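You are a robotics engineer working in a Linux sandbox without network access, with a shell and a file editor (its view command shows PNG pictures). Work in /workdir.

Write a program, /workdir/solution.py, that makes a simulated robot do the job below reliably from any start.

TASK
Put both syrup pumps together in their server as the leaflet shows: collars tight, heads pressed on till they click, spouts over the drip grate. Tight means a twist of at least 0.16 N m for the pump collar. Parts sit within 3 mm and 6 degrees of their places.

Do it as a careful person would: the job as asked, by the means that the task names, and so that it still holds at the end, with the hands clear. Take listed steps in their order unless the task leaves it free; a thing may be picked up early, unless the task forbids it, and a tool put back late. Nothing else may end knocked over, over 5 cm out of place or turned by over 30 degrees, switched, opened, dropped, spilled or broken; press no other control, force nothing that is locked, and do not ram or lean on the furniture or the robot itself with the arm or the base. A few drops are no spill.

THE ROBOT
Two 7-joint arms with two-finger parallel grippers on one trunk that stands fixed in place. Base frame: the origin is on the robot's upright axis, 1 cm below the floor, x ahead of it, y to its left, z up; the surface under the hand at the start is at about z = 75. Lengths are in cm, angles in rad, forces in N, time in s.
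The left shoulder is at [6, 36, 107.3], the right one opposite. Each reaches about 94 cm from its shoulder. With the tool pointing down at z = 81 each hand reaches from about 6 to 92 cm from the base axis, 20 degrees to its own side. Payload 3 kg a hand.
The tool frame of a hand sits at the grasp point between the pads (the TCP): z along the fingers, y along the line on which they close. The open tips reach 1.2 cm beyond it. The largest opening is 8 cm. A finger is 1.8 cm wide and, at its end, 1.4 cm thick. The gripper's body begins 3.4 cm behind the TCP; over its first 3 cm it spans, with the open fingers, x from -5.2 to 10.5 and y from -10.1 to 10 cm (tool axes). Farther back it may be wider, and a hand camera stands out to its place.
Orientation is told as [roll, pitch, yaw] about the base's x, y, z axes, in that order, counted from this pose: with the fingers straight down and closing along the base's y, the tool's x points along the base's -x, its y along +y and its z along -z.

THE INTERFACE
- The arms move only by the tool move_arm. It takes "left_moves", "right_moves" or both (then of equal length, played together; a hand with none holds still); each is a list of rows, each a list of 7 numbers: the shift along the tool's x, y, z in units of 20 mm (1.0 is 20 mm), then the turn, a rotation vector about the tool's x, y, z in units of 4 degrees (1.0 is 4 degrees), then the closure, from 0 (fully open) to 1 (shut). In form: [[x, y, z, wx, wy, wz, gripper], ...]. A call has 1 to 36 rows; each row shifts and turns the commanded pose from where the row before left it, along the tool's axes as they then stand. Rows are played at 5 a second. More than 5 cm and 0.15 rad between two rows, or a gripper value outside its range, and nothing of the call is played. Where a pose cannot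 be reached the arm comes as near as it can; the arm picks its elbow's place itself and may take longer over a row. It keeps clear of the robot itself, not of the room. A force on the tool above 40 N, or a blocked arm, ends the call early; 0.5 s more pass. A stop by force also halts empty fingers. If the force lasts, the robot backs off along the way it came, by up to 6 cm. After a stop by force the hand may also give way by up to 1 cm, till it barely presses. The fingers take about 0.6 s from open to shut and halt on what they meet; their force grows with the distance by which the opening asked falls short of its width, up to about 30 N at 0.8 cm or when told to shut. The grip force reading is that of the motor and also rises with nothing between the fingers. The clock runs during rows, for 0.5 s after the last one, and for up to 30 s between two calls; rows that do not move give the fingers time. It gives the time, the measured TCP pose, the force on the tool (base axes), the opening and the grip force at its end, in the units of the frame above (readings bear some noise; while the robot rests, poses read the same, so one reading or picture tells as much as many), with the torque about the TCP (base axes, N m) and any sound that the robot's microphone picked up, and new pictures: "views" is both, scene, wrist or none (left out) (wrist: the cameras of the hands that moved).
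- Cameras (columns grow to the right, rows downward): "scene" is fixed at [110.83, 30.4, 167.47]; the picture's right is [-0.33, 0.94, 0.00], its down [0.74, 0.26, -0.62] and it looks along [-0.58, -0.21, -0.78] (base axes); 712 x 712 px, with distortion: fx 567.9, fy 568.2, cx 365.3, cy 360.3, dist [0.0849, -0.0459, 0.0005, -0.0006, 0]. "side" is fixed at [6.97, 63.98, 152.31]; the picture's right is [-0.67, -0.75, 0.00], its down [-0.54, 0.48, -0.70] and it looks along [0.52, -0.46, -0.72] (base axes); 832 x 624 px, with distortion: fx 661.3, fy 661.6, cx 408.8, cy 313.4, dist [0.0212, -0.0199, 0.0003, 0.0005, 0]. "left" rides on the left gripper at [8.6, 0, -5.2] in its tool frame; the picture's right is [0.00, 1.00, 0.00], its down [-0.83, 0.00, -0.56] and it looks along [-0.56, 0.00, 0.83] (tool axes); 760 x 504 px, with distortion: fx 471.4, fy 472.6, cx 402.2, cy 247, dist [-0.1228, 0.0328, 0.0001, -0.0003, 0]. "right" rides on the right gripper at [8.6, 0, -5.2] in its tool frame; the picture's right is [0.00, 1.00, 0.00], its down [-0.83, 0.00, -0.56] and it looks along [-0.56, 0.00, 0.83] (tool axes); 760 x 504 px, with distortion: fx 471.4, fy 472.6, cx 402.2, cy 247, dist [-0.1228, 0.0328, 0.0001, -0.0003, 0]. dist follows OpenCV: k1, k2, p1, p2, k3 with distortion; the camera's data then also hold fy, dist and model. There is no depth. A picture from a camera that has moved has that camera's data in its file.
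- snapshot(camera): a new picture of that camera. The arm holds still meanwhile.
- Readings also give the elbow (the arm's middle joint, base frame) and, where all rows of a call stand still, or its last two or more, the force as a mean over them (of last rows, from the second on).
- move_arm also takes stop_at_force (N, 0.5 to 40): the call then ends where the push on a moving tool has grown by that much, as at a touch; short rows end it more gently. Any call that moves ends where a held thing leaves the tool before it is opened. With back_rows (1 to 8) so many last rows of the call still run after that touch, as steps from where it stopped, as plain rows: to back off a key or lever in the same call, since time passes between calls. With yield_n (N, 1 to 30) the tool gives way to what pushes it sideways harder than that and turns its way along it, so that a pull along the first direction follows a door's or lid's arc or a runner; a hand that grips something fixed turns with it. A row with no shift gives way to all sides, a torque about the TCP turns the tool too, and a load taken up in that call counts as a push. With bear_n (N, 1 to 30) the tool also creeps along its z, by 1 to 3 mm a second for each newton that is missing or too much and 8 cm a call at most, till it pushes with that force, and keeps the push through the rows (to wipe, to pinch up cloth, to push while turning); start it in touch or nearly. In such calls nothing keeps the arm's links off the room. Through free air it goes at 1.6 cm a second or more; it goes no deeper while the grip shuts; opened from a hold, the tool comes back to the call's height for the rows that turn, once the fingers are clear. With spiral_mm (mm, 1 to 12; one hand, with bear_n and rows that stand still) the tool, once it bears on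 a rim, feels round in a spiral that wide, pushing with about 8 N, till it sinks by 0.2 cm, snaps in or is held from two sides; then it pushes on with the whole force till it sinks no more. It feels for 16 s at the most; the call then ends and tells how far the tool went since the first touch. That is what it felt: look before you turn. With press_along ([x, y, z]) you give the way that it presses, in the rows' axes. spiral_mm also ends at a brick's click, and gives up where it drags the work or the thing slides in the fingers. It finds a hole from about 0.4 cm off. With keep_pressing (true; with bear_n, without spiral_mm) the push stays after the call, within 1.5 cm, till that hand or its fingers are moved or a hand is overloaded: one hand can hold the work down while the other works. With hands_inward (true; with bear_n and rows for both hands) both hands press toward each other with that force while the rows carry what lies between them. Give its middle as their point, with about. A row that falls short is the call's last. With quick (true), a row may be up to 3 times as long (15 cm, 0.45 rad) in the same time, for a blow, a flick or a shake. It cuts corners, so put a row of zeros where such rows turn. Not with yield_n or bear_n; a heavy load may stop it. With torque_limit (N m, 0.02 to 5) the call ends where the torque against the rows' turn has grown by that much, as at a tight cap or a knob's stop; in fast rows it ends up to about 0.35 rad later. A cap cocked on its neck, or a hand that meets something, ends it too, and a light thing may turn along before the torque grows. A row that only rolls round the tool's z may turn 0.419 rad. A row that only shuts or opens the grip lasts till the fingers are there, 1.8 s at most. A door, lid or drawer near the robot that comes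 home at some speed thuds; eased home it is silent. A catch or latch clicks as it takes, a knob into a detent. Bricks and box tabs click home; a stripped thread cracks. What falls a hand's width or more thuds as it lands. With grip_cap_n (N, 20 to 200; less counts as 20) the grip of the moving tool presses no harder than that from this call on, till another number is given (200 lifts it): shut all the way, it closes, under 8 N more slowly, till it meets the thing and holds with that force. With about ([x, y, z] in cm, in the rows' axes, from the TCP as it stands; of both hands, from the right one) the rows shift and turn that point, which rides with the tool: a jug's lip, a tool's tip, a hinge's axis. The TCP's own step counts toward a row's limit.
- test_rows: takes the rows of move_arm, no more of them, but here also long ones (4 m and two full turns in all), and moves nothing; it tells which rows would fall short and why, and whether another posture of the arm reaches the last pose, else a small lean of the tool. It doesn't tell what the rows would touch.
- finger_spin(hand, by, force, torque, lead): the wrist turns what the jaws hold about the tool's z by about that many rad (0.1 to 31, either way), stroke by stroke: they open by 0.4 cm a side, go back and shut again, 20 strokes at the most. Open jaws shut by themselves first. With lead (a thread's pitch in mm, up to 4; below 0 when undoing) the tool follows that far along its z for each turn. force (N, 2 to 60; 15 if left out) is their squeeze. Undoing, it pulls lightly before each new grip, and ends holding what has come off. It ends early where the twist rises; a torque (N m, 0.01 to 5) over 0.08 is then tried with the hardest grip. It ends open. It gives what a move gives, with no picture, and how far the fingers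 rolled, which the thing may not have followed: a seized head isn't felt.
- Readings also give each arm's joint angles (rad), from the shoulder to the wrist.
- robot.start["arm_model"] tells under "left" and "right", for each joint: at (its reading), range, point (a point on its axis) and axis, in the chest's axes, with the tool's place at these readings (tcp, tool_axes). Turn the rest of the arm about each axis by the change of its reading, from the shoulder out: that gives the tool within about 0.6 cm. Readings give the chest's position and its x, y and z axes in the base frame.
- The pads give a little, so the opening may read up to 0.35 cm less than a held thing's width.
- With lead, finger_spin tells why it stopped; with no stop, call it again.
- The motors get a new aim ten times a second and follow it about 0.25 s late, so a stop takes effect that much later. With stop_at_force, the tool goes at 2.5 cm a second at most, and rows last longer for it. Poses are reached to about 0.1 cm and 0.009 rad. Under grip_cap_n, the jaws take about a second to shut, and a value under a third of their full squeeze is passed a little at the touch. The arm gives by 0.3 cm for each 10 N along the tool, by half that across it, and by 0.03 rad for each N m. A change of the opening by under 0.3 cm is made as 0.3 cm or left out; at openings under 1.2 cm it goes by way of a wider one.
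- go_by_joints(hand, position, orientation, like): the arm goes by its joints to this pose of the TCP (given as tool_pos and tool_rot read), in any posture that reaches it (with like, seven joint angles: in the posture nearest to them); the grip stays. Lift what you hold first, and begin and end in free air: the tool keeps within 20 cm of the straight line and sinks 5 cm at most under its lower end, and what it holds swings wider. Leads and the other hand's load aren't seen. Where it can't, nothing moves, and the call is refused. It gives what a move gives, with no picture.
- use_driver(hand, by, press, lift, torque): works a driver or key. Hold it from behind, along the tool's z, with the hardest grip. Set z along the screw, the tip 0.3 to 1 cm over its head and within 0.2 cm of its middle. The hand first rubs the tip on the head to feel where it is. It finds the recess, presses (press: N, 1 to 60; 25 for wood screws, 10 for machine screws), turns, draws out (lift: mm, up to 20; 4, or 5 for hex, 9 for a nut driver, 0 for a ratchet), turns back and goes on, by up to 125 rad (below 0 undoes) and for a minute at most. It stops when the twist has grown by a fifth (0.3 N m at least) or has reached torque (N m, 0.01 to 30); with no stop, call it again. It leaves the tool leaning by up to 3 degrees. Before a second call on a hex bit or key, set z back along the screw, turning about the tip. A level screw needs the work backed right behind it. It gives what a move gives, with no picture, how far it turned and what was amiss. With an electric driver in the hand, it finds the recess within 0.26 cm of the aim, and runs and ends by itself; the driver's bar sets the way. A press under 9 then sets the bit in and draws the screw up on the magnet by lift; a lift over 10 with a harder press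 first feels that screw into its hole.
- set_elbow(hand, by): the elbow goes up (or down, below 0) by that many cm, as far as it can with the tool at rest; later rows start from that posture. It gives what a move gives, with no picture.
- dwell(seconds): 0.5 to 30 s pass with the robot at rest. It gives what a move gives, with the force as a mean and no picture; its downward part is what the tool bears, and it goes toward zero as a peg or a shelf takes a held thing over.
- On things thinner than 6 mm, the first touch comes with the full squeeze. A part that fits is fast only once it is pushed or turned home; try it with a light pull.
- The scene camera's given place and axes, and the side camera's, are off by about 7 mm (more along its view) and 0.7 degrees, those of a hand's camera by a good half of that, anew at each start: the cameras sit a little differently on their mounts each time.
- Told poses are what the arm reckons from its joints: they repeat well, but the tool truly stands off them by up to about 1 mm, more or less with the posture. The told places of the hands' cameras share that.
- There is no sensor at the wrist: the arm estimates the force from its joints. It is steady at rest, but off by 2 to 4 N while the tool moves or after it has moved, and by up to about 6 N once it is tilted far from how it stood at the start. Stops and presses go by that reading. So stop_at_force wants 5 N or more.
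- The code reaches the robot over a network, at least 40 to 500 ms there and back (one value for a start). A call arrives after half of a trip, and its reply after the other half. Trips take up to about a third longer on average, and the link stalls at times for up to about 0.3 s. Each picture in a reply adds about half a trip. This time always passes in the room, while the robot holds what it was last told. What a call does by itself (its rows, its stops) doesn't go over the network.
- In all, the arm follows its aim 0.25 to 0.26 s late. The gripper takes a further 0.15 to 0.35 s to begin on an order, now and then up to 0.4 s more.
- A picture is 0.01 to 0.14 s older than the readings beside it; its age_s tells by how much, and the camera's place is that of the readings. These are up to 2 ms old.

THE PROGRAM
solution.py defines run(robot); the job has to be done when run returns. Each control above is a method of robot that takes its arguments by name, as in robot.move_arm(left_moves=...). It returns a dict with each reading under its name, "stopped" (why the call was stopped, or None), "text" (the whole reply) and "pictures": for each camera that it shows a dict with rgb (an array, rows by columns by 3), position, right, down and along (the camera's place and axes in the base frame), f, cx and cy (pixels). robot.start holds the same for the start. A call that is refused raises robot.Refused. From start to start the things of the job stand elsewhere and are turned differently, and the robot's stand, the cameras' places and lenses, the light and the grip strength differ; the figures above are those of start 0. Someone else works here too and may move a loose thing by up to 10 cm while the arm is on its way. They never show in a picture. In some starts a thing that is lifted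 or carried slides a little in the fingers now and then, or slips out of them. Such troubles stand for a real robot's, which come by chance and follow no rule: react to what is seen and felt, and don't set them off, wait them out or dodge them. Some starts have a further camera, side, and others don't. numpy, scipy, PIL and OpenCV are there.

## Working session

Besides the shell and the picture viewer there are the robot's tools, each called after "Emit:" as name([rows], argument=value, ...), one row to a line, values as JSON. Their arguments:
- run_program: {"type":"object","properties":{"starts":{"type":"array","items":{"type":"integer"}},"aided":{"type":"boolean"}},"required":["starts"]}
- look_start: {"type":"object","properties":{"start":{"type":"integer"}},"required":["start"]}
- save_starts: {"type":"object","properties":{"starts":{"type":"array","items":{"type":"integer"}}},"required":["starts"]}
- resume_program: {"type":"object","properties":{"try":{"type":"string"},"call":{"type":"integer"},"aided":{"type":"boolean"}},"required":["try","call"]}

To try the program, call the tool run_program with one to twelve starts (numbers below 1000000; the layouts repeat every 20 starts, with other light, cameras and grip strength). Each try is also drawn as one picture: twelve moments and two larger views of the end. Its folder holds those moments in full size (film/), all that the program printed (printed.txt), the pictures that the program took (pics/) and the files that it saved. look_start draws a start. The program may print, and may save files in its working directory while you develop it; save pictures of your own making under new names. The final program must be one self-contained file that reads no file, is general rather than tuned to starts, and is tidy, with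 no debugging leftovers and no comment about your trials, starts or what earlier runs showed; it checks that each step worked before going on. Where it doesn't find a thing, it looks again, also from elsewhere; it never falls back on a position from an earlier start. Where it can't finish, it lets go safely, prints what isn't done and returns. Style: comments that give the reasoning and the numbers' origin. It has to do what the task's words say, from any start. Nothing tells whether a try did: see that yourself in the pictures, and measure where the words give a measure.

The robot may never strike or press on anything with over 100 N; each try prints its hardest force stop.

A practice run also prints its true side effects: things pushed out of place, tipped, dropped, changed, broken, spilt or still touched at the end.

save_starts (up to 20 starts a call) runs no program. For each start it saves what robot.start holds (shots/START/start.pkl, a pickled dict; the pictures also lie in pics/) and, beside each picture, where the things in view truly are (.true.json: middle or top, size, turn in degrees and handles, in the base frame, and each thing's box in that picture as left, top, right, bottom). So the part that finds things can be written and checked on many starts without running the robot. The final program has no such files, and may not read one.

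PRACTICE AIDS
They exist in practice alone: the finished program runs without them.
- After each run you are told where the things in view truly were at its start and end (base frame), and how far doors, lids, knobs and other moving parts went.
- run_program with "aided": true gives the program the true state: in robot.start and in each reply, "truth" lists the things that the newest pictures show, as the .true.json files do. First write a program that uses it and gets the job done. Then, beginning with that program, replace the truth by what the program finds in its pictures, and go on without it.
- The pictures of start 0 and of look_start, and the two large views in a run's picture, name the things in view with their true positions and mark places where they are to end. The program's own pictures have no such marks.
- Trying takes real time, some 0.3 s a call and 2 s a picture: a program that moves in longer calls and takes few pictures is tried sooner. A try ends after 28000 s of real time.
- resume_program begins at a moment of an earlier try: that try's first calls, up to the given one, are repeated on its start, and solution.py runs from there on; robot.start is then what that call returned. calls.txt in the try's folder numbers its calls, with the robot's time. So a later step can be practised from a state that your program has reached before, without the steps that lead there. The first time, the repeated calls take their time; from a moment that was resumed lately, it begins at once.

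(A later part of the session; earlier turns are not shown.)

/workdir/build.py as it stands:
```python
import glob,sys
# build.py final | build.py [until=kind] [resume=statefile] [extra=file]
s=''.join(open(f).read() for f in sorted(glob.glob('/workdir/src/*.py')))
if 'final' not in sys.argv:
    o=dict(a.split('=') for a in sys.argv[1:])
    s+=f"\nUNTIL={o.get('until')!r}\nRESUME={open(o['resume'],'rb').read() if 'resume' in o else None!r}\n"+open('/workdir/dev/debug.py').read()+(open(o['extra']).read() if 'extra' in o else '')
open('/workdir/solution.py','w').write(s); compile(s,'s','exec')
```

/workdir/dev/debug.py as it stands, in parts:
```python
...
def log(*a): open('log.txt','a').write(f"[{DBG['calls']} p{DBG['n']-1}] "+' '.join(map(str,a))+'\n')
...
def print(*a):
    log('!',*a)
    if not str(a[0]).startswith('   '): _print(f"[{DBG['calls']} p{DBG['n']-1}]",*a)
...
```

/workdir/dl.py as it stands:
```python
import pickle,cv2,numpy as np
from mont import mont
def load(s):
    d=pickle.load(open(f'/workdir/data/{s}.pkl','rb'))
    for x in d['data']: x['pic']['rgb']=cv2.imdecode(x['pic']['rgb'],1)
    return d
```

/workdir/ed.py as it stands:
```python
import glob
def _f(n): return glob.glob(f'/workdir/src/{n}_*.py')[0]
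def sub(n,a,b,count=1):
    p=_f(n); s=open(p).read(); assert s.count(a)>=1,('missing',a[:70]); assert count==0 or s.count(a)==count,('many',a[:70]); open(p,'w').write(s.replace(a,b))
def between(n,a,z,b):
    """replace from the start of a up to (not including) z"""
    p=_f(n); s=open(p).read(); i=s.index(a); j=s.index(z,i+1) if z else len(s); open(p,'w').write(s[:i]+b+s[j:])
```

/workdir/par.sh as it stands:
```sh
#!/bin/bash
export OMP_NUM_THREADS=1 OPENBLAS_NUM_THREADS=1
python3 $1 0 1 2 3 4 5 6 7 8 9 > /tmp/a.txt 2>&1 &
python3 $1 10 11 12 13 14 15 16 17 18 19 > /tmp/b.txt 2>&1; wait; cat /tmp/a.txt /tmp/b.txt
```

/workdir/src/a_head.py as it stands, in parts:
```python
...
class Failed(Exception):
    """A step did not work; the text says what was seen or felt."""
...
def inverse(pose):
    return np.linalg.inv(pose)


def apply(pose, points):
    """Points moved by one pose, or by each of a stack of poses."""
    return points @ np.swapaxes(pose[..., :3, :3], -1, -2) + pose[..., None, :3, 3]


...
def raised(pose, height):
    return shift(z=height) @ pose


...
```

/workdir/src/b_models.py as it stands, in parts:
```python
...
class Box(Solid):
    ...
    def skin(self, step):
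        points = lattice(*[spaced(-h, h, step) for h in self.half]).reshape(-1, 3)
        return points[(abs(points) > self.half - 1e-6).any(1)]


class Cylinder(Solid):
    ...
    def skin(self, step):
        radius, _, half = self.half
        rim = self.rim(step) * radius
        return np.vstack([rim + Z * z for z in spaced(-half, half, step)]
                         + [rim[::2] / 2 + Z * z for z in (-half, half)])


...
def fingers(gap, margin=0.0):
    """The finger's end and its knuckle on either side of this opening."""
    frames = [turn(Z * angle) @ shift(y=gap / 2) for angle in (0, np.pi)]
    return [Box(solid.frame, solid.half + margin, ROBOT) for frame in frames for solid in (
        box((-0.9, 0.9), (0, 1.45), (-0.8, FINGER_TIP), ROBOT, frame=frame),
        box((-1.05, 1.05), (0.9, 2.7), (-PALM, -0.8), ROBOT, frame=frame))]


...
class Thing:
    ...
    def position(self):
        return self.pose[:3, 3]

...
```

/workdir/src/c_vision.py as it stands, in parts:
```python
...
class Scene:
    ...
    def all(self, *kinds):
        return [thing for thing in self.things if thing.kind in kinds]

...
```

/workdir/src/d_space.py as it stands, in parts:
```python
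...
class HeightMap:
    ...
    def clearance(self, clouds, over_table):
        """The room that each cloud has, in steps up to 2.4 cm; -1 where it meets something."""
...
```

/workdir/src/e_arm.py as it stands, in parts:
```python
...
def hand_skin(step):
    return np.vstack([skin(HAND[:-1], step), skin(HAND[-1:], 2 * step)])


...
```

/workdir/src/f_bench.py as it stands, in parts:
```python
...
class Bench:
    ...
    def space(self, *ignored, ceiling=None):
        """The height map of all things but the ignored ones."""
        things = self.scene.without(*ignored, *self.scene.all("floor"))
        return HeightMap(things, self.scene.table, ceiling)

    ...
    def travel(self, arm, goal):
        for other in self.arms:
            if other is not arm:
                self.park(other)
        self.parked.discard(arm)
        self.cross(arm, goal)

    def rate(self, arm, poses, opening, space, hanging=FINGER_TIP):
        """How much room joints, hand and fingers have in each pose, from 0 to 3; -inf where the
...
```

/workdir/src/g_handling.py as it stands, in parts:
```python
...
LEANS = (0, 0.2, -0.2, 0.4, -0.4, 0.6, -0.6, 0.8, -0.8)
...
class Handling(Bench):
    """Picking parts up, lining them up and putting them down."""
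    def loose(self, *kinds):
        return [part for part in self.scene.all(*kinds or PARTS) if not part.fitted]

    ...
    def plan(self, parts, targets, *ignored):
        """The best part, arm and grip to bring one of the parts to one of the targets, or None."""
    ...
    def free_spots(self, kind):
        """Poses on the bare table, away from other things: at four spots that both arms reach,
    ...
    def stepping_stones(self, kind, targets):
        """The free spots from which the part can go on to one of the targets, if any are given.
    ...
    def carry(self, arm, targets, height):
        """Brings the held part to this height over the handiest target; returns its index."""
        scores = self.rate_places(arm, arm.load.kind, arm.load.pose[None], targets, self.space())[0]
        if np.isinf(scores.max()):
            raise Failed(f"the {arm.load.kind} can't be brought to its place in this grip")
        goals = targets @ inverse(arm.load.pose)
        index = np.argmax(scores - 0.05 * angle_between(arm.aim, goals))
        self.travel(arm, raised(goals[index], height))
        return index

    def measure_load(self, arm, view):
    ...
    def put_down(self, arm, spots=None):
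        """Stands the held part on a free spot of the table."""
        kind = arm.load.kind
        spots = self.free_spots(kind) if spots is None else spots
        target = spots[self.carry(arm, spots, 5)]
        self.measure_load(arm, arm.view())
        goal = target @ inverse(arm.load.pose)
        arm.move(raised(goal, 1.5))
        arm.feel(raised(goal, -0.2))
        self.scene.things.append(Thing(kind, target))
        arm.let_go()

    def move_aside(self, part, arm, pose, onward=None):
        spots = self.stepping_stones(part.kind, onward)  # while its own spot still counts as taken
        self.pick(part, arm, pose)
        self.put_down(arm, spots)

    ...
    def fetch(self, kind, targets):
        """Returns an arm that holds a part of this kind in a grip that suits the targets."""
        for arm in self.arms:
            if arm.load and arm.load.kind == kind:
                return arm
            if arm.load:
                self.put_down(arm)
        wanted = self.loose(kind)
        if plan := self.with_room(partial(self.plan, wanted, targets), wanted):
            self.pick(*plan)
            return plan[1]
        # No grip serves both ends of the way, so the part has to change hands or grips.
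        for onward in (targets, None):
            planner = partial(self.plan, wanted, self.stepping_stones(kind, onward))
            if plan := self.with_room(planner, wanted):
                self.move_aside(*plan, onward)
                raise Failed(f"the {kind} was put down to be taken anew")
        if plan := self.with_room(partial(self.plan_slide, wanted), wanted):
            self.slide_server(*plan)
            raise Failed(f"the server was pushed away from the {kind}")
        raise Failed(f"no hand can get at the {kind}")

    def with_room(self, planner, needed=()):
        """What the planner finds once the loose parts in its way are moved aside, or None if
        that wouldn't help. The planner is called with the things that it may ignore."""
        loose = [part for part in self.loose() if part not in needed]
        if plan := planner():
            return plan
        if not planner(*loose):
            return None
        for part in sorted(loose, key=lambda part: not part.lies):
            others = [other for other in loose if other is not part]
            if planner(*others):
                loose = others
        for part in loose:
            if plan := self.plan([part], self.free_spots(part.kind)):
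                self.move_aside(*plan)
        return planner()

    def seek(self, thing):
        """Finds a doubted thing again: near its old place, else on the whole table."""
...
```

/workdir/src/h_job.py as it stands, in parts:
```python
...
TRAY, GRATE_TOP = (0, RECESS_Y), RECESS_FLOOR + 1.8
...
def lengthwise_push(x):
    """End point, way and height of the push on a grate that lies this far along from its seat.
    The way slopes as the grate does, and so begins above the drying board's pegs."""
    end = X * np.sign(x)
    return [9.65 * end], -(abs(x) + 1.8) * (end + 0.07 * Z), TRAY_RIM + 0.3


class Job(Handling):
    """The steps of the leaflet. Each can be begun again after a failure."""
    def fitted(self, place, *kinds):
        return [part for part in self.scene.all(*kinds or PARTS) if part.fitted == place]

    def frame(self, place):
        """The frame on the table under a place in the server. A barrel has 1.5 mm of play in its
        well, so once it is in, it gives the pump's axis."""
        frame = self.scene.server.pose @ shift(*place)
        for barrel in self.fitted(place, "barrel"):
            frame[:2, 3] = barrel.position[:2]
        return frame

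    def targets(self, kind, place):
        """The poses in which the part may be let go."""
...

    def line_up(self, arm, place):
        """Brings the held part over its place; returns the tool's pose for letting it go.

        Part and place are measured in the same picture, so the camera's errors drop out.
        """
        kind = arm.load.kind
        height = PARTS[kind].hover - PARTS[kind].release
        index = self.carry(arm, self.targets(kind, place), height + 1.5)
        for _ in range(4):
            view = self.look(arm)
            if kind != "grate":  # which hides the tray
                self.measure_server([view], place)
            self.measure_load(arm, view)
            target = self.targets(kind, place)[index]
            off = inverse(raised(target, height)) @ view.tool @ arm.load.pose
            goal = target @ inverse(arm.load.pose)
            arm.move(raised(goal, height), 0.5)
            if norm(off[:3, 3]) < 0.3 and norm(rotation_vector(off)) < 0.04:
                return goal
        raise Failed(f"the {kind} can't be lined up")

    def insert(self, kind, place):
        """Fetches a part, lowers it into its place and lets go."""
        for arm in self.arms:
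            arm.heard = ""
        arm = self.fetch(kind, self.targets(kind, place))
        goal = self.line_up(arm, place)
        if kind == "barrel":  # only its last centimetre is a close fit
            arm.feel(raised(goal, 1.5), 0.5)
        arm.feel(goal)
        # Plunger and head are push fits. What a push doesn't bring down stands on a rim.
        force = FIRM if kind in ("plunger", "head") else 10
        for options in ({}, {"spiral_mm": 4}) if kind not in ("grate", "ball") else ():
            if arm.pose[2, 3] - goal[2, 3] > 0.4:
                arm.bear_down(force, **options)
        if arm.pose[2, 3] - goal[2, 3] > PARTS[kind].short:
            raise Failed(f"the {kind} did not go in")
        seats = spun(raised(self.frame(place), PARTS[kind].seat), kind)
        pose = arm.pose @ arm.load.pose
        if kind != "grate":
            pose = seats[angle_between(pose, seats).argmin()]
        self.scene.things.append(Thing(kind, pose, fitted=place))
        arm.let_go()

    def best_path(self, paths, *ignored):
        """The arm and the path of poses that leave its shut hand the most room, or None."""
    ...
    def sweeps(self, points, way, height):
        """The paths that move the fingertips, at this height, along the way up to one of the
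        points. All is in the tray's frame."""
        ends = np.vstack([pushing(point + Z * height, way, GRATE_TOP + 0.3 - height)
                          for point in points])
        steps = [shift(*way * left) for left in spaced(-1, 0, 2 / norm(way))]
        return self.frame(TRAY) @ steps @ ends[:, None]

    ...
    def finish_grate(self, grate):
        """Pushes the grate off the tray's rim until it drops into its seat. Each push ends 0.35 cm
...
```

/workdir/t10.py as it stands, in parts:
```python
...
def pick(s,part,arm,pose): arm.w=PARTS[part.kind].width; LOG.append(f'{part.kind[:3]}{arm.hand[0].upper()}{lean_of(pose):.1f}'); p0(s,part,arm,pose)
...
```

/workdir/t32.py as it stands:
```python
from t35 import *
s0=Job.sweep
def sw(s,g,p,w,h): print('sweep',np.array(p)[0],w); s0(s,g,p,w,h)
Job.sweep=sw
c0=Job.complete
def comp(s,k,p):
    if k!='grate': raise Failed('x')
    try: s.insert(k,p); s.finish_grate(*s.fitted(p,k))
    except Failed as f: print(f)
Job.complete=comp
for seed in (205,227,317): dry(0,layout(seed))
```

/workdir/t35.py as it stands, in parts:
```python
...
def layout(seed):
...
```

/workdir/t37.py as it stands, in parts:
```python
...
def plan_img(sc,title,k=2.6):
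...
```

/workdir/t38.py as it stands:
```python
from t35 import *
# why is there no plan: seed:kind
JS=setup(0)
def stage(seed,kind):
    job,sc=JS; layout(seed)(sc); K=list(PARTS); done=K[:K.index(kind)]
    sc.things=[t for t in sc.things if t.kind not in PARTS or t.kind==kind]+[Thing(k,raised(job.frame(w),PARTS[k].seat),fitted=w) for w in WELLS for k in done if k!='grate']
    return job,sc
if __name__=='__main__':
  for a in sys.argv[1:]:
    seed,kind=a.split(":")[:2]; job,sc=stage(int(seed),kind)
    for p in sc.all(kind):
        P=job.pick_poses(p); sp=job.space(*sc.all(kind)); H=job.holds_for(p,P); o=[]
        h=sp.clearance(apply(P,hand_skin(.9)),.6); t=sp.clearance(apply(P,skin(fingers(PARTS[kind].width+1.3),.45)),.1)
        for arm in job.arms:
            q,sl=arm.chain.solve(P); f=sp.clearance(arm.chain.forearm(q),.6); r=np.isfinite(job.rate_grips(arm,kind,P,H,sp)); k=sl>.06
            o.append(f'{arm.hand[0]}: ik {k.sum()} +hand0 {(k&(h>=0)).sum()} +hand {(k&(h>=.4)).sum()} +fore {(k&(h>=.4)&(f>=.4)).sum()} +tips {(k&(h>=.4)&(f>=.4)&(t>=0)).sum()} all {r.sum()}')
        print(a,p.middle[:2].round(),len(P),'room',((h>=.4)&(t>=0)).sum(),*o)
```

View /workdir/v/a.png

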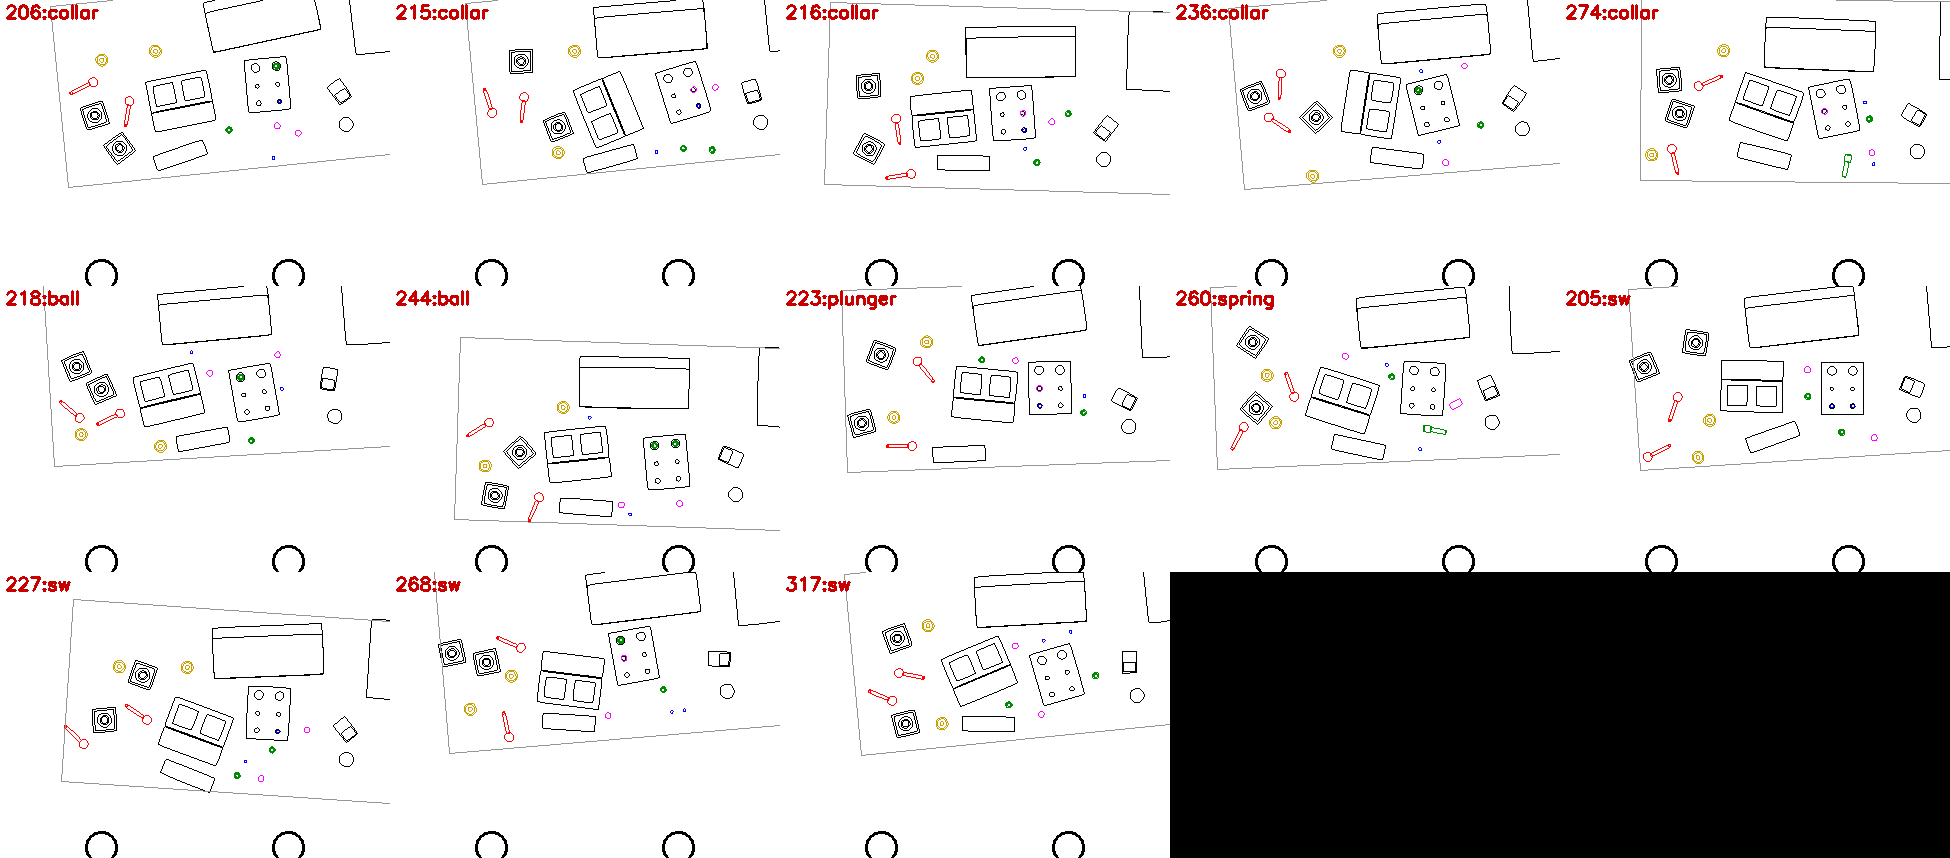

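```bash
cd /workdir && python3 - <<'E'
from ed import *
sub('h','''    """End point, way''','''    """End points, way''')
sub('h','return [9.65 * end], -(abs(x)','return [9.65 * end, 9.65 * end - Y / 2], -(abs(x)')
E
python3 build.py; python3 t32.py | grep -E 'sweep|room'; grep -l "no longer" runs/*/log.txt | while read f; do echo $f $(grep "no longer" $f | cut -c1-32 | tr '\n' ' '); done | cut -c1-200; ls -d runs/*/ | wc -l; for f in runs/*/log.txt; do echo $(echo $f | cut -d/ -f2 | sed s/start//):$(grep -c '^.*picked' $f); done | tr '\n' ' '
```

```text
sweep [-9.65 -0.   -0.  ] [ 9.   -0.   -0.63]
sweep [ 0. -2.  0.] [-0.  -1.5 -0. ]
no hand has room at the grate
sweep [-9.65 -0.   -0.  ] [ 9.   -0.   -0.63]
sweep [ 0. -2.  0.] [-0.  -1.5 -0. ]
sweep [ 0.   -2.45  0.  ] [0.  2.5 0. ]
sweep [-9.65 -0.   -0.  ] [ 9.   -0.   -0.63]
no hand has room at the grate
runs/019_start0/log.txt [176 p8] ! collar: the collar is
runs/020_start4/log.txt [255 p68] ! spring: the spring i
runs/025_start0/log.txt [277 p55] ! spring: the spring i
runs/025_start8/log.txt [362 p70] ! collar: the collar i [517 p89] ! collar: the collar i
runs/026_start4/log.txt [193 p24] ! collar: the collar i
runs/031_start34/log.txt [500 p85] ! collar: the collar i
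runs/031_start35/log.txt [652 p93] ! head: the head is no
75
014_0:0 015_0:3 016_0:0 017_0:6 018_0:11 019_0:3 020_1:11 020_2:0 020_3:13 020_4:14 021_2:0 022_2:1 022_4:13 022_5:12 022_6:0 025_0:14 025_1:14 025_10:14 025_11:14 025_2:7 025_5:15 025_6:14 025_7:13 025_8:15 025_9:4 026_4:3 027_7:0 028_7:1 029_7:3 030_7:13 031_22:12 031_32:13 031_33:14 031_34:14 031_35:15 031_36:9 031_39:13 032_39:0 033_22:0 034_7:0 
```

```bash
cd /workdir && cat > t41.py <<'E'
from t38 import *
job,sc=stage(317,'grate'); sp=job.space(*job.loose())
for end in (-1,1):
    P=job.sweeps(*lengthwise_push(7.2*end)); F=P.reshape(-1,4,4); h=sp.clearance(apply(F,hand_skin(.9)),.6).reshape(P.shape[:2]).min(1); t=sp.clearance(apply(F,skin(fingers(0),.45)),.1).reshape(P.shape[:2]).min(1)
    ok=np.flatnonzero((h>=.4)&(t>=0)); print(end,[(int(k//216),int(k%216//9*15),LEANS[k%9]) for k in ok])
    for a in job.arms: print(a.hand,job.rate(a,P[ok].reshape(-1,4,4),0,sp).reshape(len(ok),-1).min(1))
    print(bool(job.best_path(P,*job.loose())))
print(len(job.targets('grate',TRAY)))
E
python3 t41.py | cut -c1-420; cat > t42.py <<'E'
from lib import *
import re
for f in sorted(glob.glob('runs/*/log.txt')):
    L=open(f).read().split('\n')
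    for i,l in enumerate(L):
        if 'no longer' in l:
            a=[x for x in L[:i] if '] pick ' in x][-1]; b=[x for x in L[i:] if '] pick ' in x][:1]
            print(f[5:-8],re.sub(' +',' ',a.split('] ',1)[1][5:]+' |'+L[i-1].split('] ',1)[1][:30]+' -> '+(b[0].split('] ',1)[1][5:] if b else '')))
E
python3 t42.py | cut -c1-200
```

```text
-1 [(0, 15, -0.6), (0, 30, -0.6), (0, 45, -0.6), (0, 60, -0.4), (0, 60, -0.6), (0, 75, -0.4), (0, 75, -0.6), (0, 90, -0.4), (0, 90, -0.6), (0, 105, -0.6), (0, 195, 0.6), (0, 195, 0.8), (0, 210, 0.6), (0, 210, 0.8), (0, 225, 0.6), (0, 225, 0.8), (0, 240, 0.6), (0, 240, 0.8), (0, 255, 0.6), (0, 255, 0.8), (0, 270, 0.6), (0, 270, 0.8), (0, 285, 0.6), (0, 285, 0.8), (1, 15, -0.6), (1, 30, -0.4), (1, 30, -0.6), (1, 45, -0
left [0.71 -inf -inf -inf -inf 1.37 -inf 1.43 -inf -inf -inf -inf -inf -inf -inf -inf -inf -inf 1.92 2.25 2.25 2.25 1.82 2.25 1.23 -inf -inf -inf -inf -inf -inf 1.79 -inf 1.71 -inf 1.18 -inf -inf -inf
 -inf -inf -inf -inf -inf -inf 1.93 2.25 2.25 2.25 2.07 2.25]
right [-inf 0.74 1.26 1.52 1.91 1.44 1.78 0.88 -inf -inf 1.29 1.57 2.25 2.25 2.25 2.25 2.24 2.25 1.78 2.02 -inf -inf -inf -inf -inf 1.27 1.   1.54 1.65 1.78 1.86 1.85 1.77 1.14 -inf 0.75 -inf 1.82 1.82
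 2.25 2.25 2.25 2.25 2.23 2.25 1.77 2.03 -inf -inf -inf -inf]
True
1 [(0, 75, -0.6), (0, 90, -0.4), (0, 90, -0.6), (0, 105, -0.4), (0, 105, -0.6), (0, 120, -0.4), (0, 120, -0.6), (0, 255, 0.6), (0, 255, 0.8), (0, 270, 0.6), (0, 270, 0.8), (0, 285, 0.6), (0, 285, 0.8), (0, 300, 0.6), (0, 300, 0.8), (0, 315, 0.6), (0, 315, 0.8), (0, 330, 0.6), (0, 330, 0.8), (0, 345, 0.6), (0, 345, 0.8), (1, 75, -0.4), (1, 75, -0.6), (1, 90, -0.4), (1, 90, -0.6), (1, 105, -0.4), (1, 105, -0.6), (1, 12
left [-inf -inf -inf -inf -inf -inf -inf -inf -inf -inf -inf -inf -inf -inf -inf -inf -inf -inf -inf -inf -inf -inf -inf -inf -inf -inf -inf -inf -inf -inf -inf -inf -inf -inf -inf -inf -inf -inf -inf
 -inf -inf -inf -inf -inf -inf]
right [-inf -inf -inf 1.18 1.36 1.24 1.52 -inf -inf -inf -inf -inf -inf -inf -inf 2.25 2.25 2.25 2.25 1.29 1.57 0.74 -inf -inf -inf 1.59 1.36 1.51 1.51 1.54 1.54 -inf -inf -inf -inf -inf -inf -inf -inf
 2.25 2.25 2.25 2.25 1.54 1.82]
True
4
019_start0 collar left [48.76 41.55 74.87] lean 0.2 | . l z 11.65 off [ -0.02 0 -> collar left [48.96 41.47 74.87] lean 0.2 
020_start4 spring left [61.32 1.5 74.53] lean 0.6 | . l z 13.59 off [ 0.01 -0.0 -> spring left [61.29 1.28 74.53] lean 0.6 
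025_start0 spring left [ 37.34 -16.96 74.89] lean 0.0 | . l z 14.78 off [ 0.04 0.0 -> spring left [ 35.01 -21.59 76.01] lean 0.8 lies
025_start8 collar right [30.46 27.02 73.08] lean 0.0 | . r z 11.45 off [ 0.01 -0 -> collar right [48.27 17.36 73.08] lean 0.0 
025_start8 collar right [38.55 28.81 73.08] lean 0.0 | . r z 12.09 off [ 0.04 -0 -> collar right [37.88 31.03 73.08] lean 0.0 
026_start4 collar left [49.19 34.45 74.54] lean 0.2 | . l z 23.9 off [ 0.01 -0.07 -> collar left [45.61 35.48 74.54] lean 0.2 
031_start34 collar left [42.36 51.74 73.18] lean 0.2 | . l z 12.25 off [ 0. -0. -> collar left [44.15 50.97 73.18] lean 0.2 
031_start35 head left [44.55 50.19 73. ] lean 0.2 | . l J z 25.99 off [ 1.98 20. -> head left [58.26 21.29 73. ] lean 0.0 
```

```bash
cd /workdir && python3 - <<'E'
from ed import *
sub('g','''            if plan := self.plan([part], self.free_spots(part.kind)):
                self.move_aside(*plan)
''','''            mover = partial(self.plan, [part], self.free_spots(part.kind))
            if part in self.scene.things and (plan := self.with_room(mover, [*needed, part])):
                self.move_aside(*plan)
''')
E
python3 build.py; python3 t32.py | grep -E 'sweep|room' | tail -3; ./par.sh t10.py | grep -v -E '^Both|anew' | sed 's/[LR]0\.[0-9]//g' | cut -c1-150
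```

```text
sweep [ 0.   -2.45  0.  ] [0.  2.5 0. ]
sweep [-9.65 -0.   -0.  ] [ 9.   -0.   -0.63]
no hand has room at the grate
Still running in the background as job /tmp/bash_jobs.1000/512f621bed39 (pid 10029).
```

```bash
cd /workdir && sleep 45; cat /tmp/bash_jobs.1000/512f621bed39/stdout | tail -n +4; cat > t41.py <<'E'
from t35 import *
w0=Handling.with_room
def wr(s,pl,needed=()):
    print('with_room',pl.func.__name__,[p.kind for p in needed],bool(pl()),bool(pl(*[p for p in s.loose() if p not in needed]))); return w0(s,pl,needed)
Handling.with_room=wr
def comp(s,k,p):
    if k!='grate': raise Failed('x')
    try: s.insert(k,p); s.finish_grate(*s.fitted(p,k))
    except Failed as f: print(f)
Job.complete=comp
dry(0,layout(317))
E
python3 t41.py | cut -c1-150
```

```text
with_room plan ['grate'] True True
with_room best_path [] False True
with_room plan ['barrel'] True True
no hand has room at the grate
Stopped: x. Not done: barrel, barrel, ball, ball, spring, spring, plunger, plunger, collar, collar, head, head.
0 graR0.4 barL0.0 53 calls 66 s
```

```bash
cd /workdir && cat /tmp/bash_jobs.1000/512f621bed39/stdout | tail -n +4 | sed 's/bar bar bal bal//; s/plu plu col//' | cut -c1-100; python3 - <<'E'
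s=open('t41.py').read()
s=s.replace("    except Failed as f: print(f)","    except Failed as f:\n        print(f); import t37; cv2.imwrite('v/a.png',t37.plan_img(s.scene,'')); print([(p.kind,p.position[:2].round()) for p in s.scene.all('barrel','grate','server')]); s.finish_grate(*s.fitted(p,k))")
open('t41.py','w').write(s)
E
python3 t41.py | cut -c1-200
```

```text
0 gra  spr spr  [l12] col [l16] hea hea 350 calls 39 s
1 gra  spr spr  [l18] col [r15] hea hea 346 calls 43 s
2 gra gra  spr spr  [l18] col [r15] hea hea 368 calls 54 s
3 gra  spr spr  [l10] col [r13] hea hea 349 calls 48 s
4 gra  spr spr  [l16] col [l17] hea hea 351 calls 47 s
5 gra  spr spr plu  [r15] col [r18] hea hea 373 calls 50 s
6 plu gra  spr spr  [l15] col [l17] hea hea 363 calls 61 s
7 gra  spr spr  [l14] col [l16] hea hea 352 calls 47 s
8 gra  spr spr  [r17] col [r15] hea hea 356 calls 48 s
9 gra  spr spr  [l16] col [l16] hea hea 356 calls 49 s
10 gra bar  spr spr  [l17] col [l18] hea hea 385 calls 67 s
11 gra  spr plu spr  [l8] col [l7] hea hea 348 calls 57 s
12 gra  spr spr  [l16] col [l17] hea hea 363 calls 49 s
13 gra  spr spr  [l14] col [l17] hea hea 363 calls 48 s
14 gra  spr spr  [l13] col [l17] hea hea 357 calls 50 s
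15 bar gra  spr plu spr  [l14] col [l17] hea hea 399 calls 70 s
16 gra  spr spr  [r16] col [l15] hea hea 356 calls 47 s
17 gra  spr spr plu  [l15] col [l15] hea hea 382 calls 53 s
18 gra bar  spr spr  [r14] col [l16] hea hea 371 calls 78 s
19 gra  spr spr  [l17] col [r18] hea hea 351 calls 46 s
with_room plan ['grate'] True True
with_room best_path [] False True
with_room plan ['barrel'] True True
no hand has room at the grate
[('server', array([74., -2.])), ('barrel', array([86., 30.])), ('grate', array([66.,  3.])), ('barrel', array([54.,  0.]))]
with_room best_path [] False True
with_room plan ['barrel'] True True
Stopped: no hand has room at the grate. Not done: grate, barrel, barrel, ball, ball, spring, spring, plunger, plunger, collar, collar, head, head.
0 graR0.4 barL0.0 barL0.0 66 calls 115 s
```

View /workdir/v/a.png

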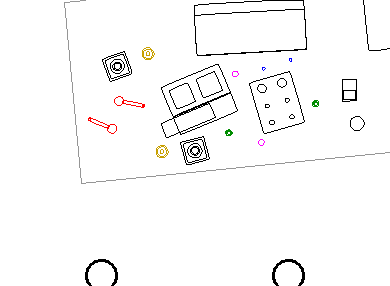

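```bash
cd /workdir && python3 - <<'E'
from ed import *
between('g','''        for part in loose:
            mover''','        return planner()\n\n    def seek','''        while loose:
            part = loose.pop(0)
            spots = self.out_of_the_way(part, partial(planner, *loose))
            if not (plan := self.plan([part], spots)):  # then it is freed for the next attempt
                self.with_room(partial(self.plan, [part], spots), [*needed, part])
                break
            self.move_aside(*plan, spots)
''')
sub('g','''    def with_room(self''','''    def out_of_the_way(self, part, planner):
        """The free spots at which the part would leave the planner the room that it needs."""
        spots, pose, good = self.free_spots(part.kind), part.pose, []
        middles = apply(spots, part.bounds).mean(1)[:, :2].round() + 0.0
        _, first, back = np.unique(middles, axis=0, return_index=True, return_inverse=True)
        for spot in spots[first]:
            part.pose = spot
            good.append(bool(planner()))
        part.pose = pose
        return spots[np.array(good)[back]]

    def with_room(self''')
between('g','    def move_aside(','        self.pick(part, arm, pose)','''    def move_aside(self, part, arm, pose, spots):
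''')
sub('g','self.move_aside(*plan, onward)','self.move_aside(*plan, self.stepping_stones(kind, onward))')
E
export OMP_NUM_THREADS=1 OPENBLAS_NUM_THREADS=1; python3 build.py; (python3 t35.py 317 227 > /tmp/a.txt 2>&1;  python3 t10.py 6 >> /tmp/a.txt ) & python3 t10.py 10 11 15 18 > /tmp/b.txt 2>&1; wait; cat /tmp/a.txt /tmp/b.txt | grep -v ^Both | cut -c1-200
```

```text
seed 317     collar: the server was pushed away from the collar
0 graR0.4 barL0.0 barL0.0 barL0.0 barL0.4 balR0.2 balR0.4 sprR0.2 sprR0.6 pluL0.0 pluR0.2 colL0.0 [r10] SLIDE[ 2. -4.] colL0.6 [r6] heaL0.0 heaL0.6 393 calls 156 s
seed 227 0 graR0.4 barL0.0 barL0.0 balL0.0 balR0.2 sprR0.2 sprL0.2 pluL0.0 pluL0.0 colL0.0 [l16] colL0.2 [l17] heaR0.0 heaL0.2 351 calls 54 s
6 pluL0.0 graL0.4 barL0.0 barL0.0 balL0.0 balR0.2 sprR0.0 sprL0.0 pluL0.0 pluL0.2 colL0.0 [l15] colL0.6 [l17] heaL0.2 heaR0.2 363 calls 59 s
10 graR0.2 barL0.0 barL0.0 barL0.0 balL0.0 balR0.0 sprL0.0 sprR0.2 pluR0.0 pluL0.0 colR0.0 [l17] colL0.4 [l18] heaR0.0 heaL0.4 385 calls 97 s
11 graL0.4 barL0.0 barL0.2 balL0.0 balL0.2 sprL0.0 pluL0.0 sprL0.4 pluL0.0 pluL0.2 colL0.0 [l8] colL0.8 [l7] heaL0.2 heaL0.4 348 calls 61 s
15 barL0.0 graR0.2 barL0.0 barR0.0 balR0.4 balL0.6 sprR0.4 pluL0.0 sprR0.8 pluR0.0 pluR0.0 colL0.0 [l14] colL0.2 [l17] heaR0.2 heaL0.2 399 calls 75 s
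18 graR0.2 barR0.0 barR0.0 barL0.0 balL0.2 balR0.2 sprL0.0 sprL0.0 pluR0.0 pluR0.0 colR0.0 [r14] colR0.0 [l16] heaL0.0 heaL0.2 371 calls 85 s
```

```bash
cd /workdir && python3 - <<'E'
from ed import *
sub('h','def line_up(self, arm, place):','def line_up(self, arm, place, targets):')
sub('h','''        index = self.carry(arm, self.targets(kind, place), height + 1.5)
''','''        in_frame = inverse(self.frame(place)) @ self.carry(arm, targets, height + 1.5)
''')
sub('h','target = self.targets(kind, place)[index]','target = self.frame(place) @ in_frame')
sub('h','''        arm = self.fetch(kind, self.targets(kind, place))
        goal = self.line_up(arm, place)
''','''        targets = self.targets(kind, place)
        arm = self.fetch(kind, targets)
        goal = self.line_up(arm, place, targets)
''')
sub('g','over the handiest target; returns its index.','over the handiest target, and returns that.')
sub('g','''        self.travel(arm, raised(goals[index], height))
        return index
''','''        self.travel(arm, raised(goals[index], height))
        return targets[index]
''')
sub('g','target = spots[self.carry(arm, spots, 5)]','target = self.carry(arm, spots, 5)')
E
python3 build.py; python3 t10.py 3 | cut -c1-200
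```

```text
Both pumps are put together.
3 graR0.4 barL0.0 barL0.2 balR0.0 balR0.2 sprR0.0 sprR0.0 pluR0.0 pluL0.0 colR0.0 [l10] colL0.0 [r13] heaR0.0 heaR0.2 349 calls 35 s
```

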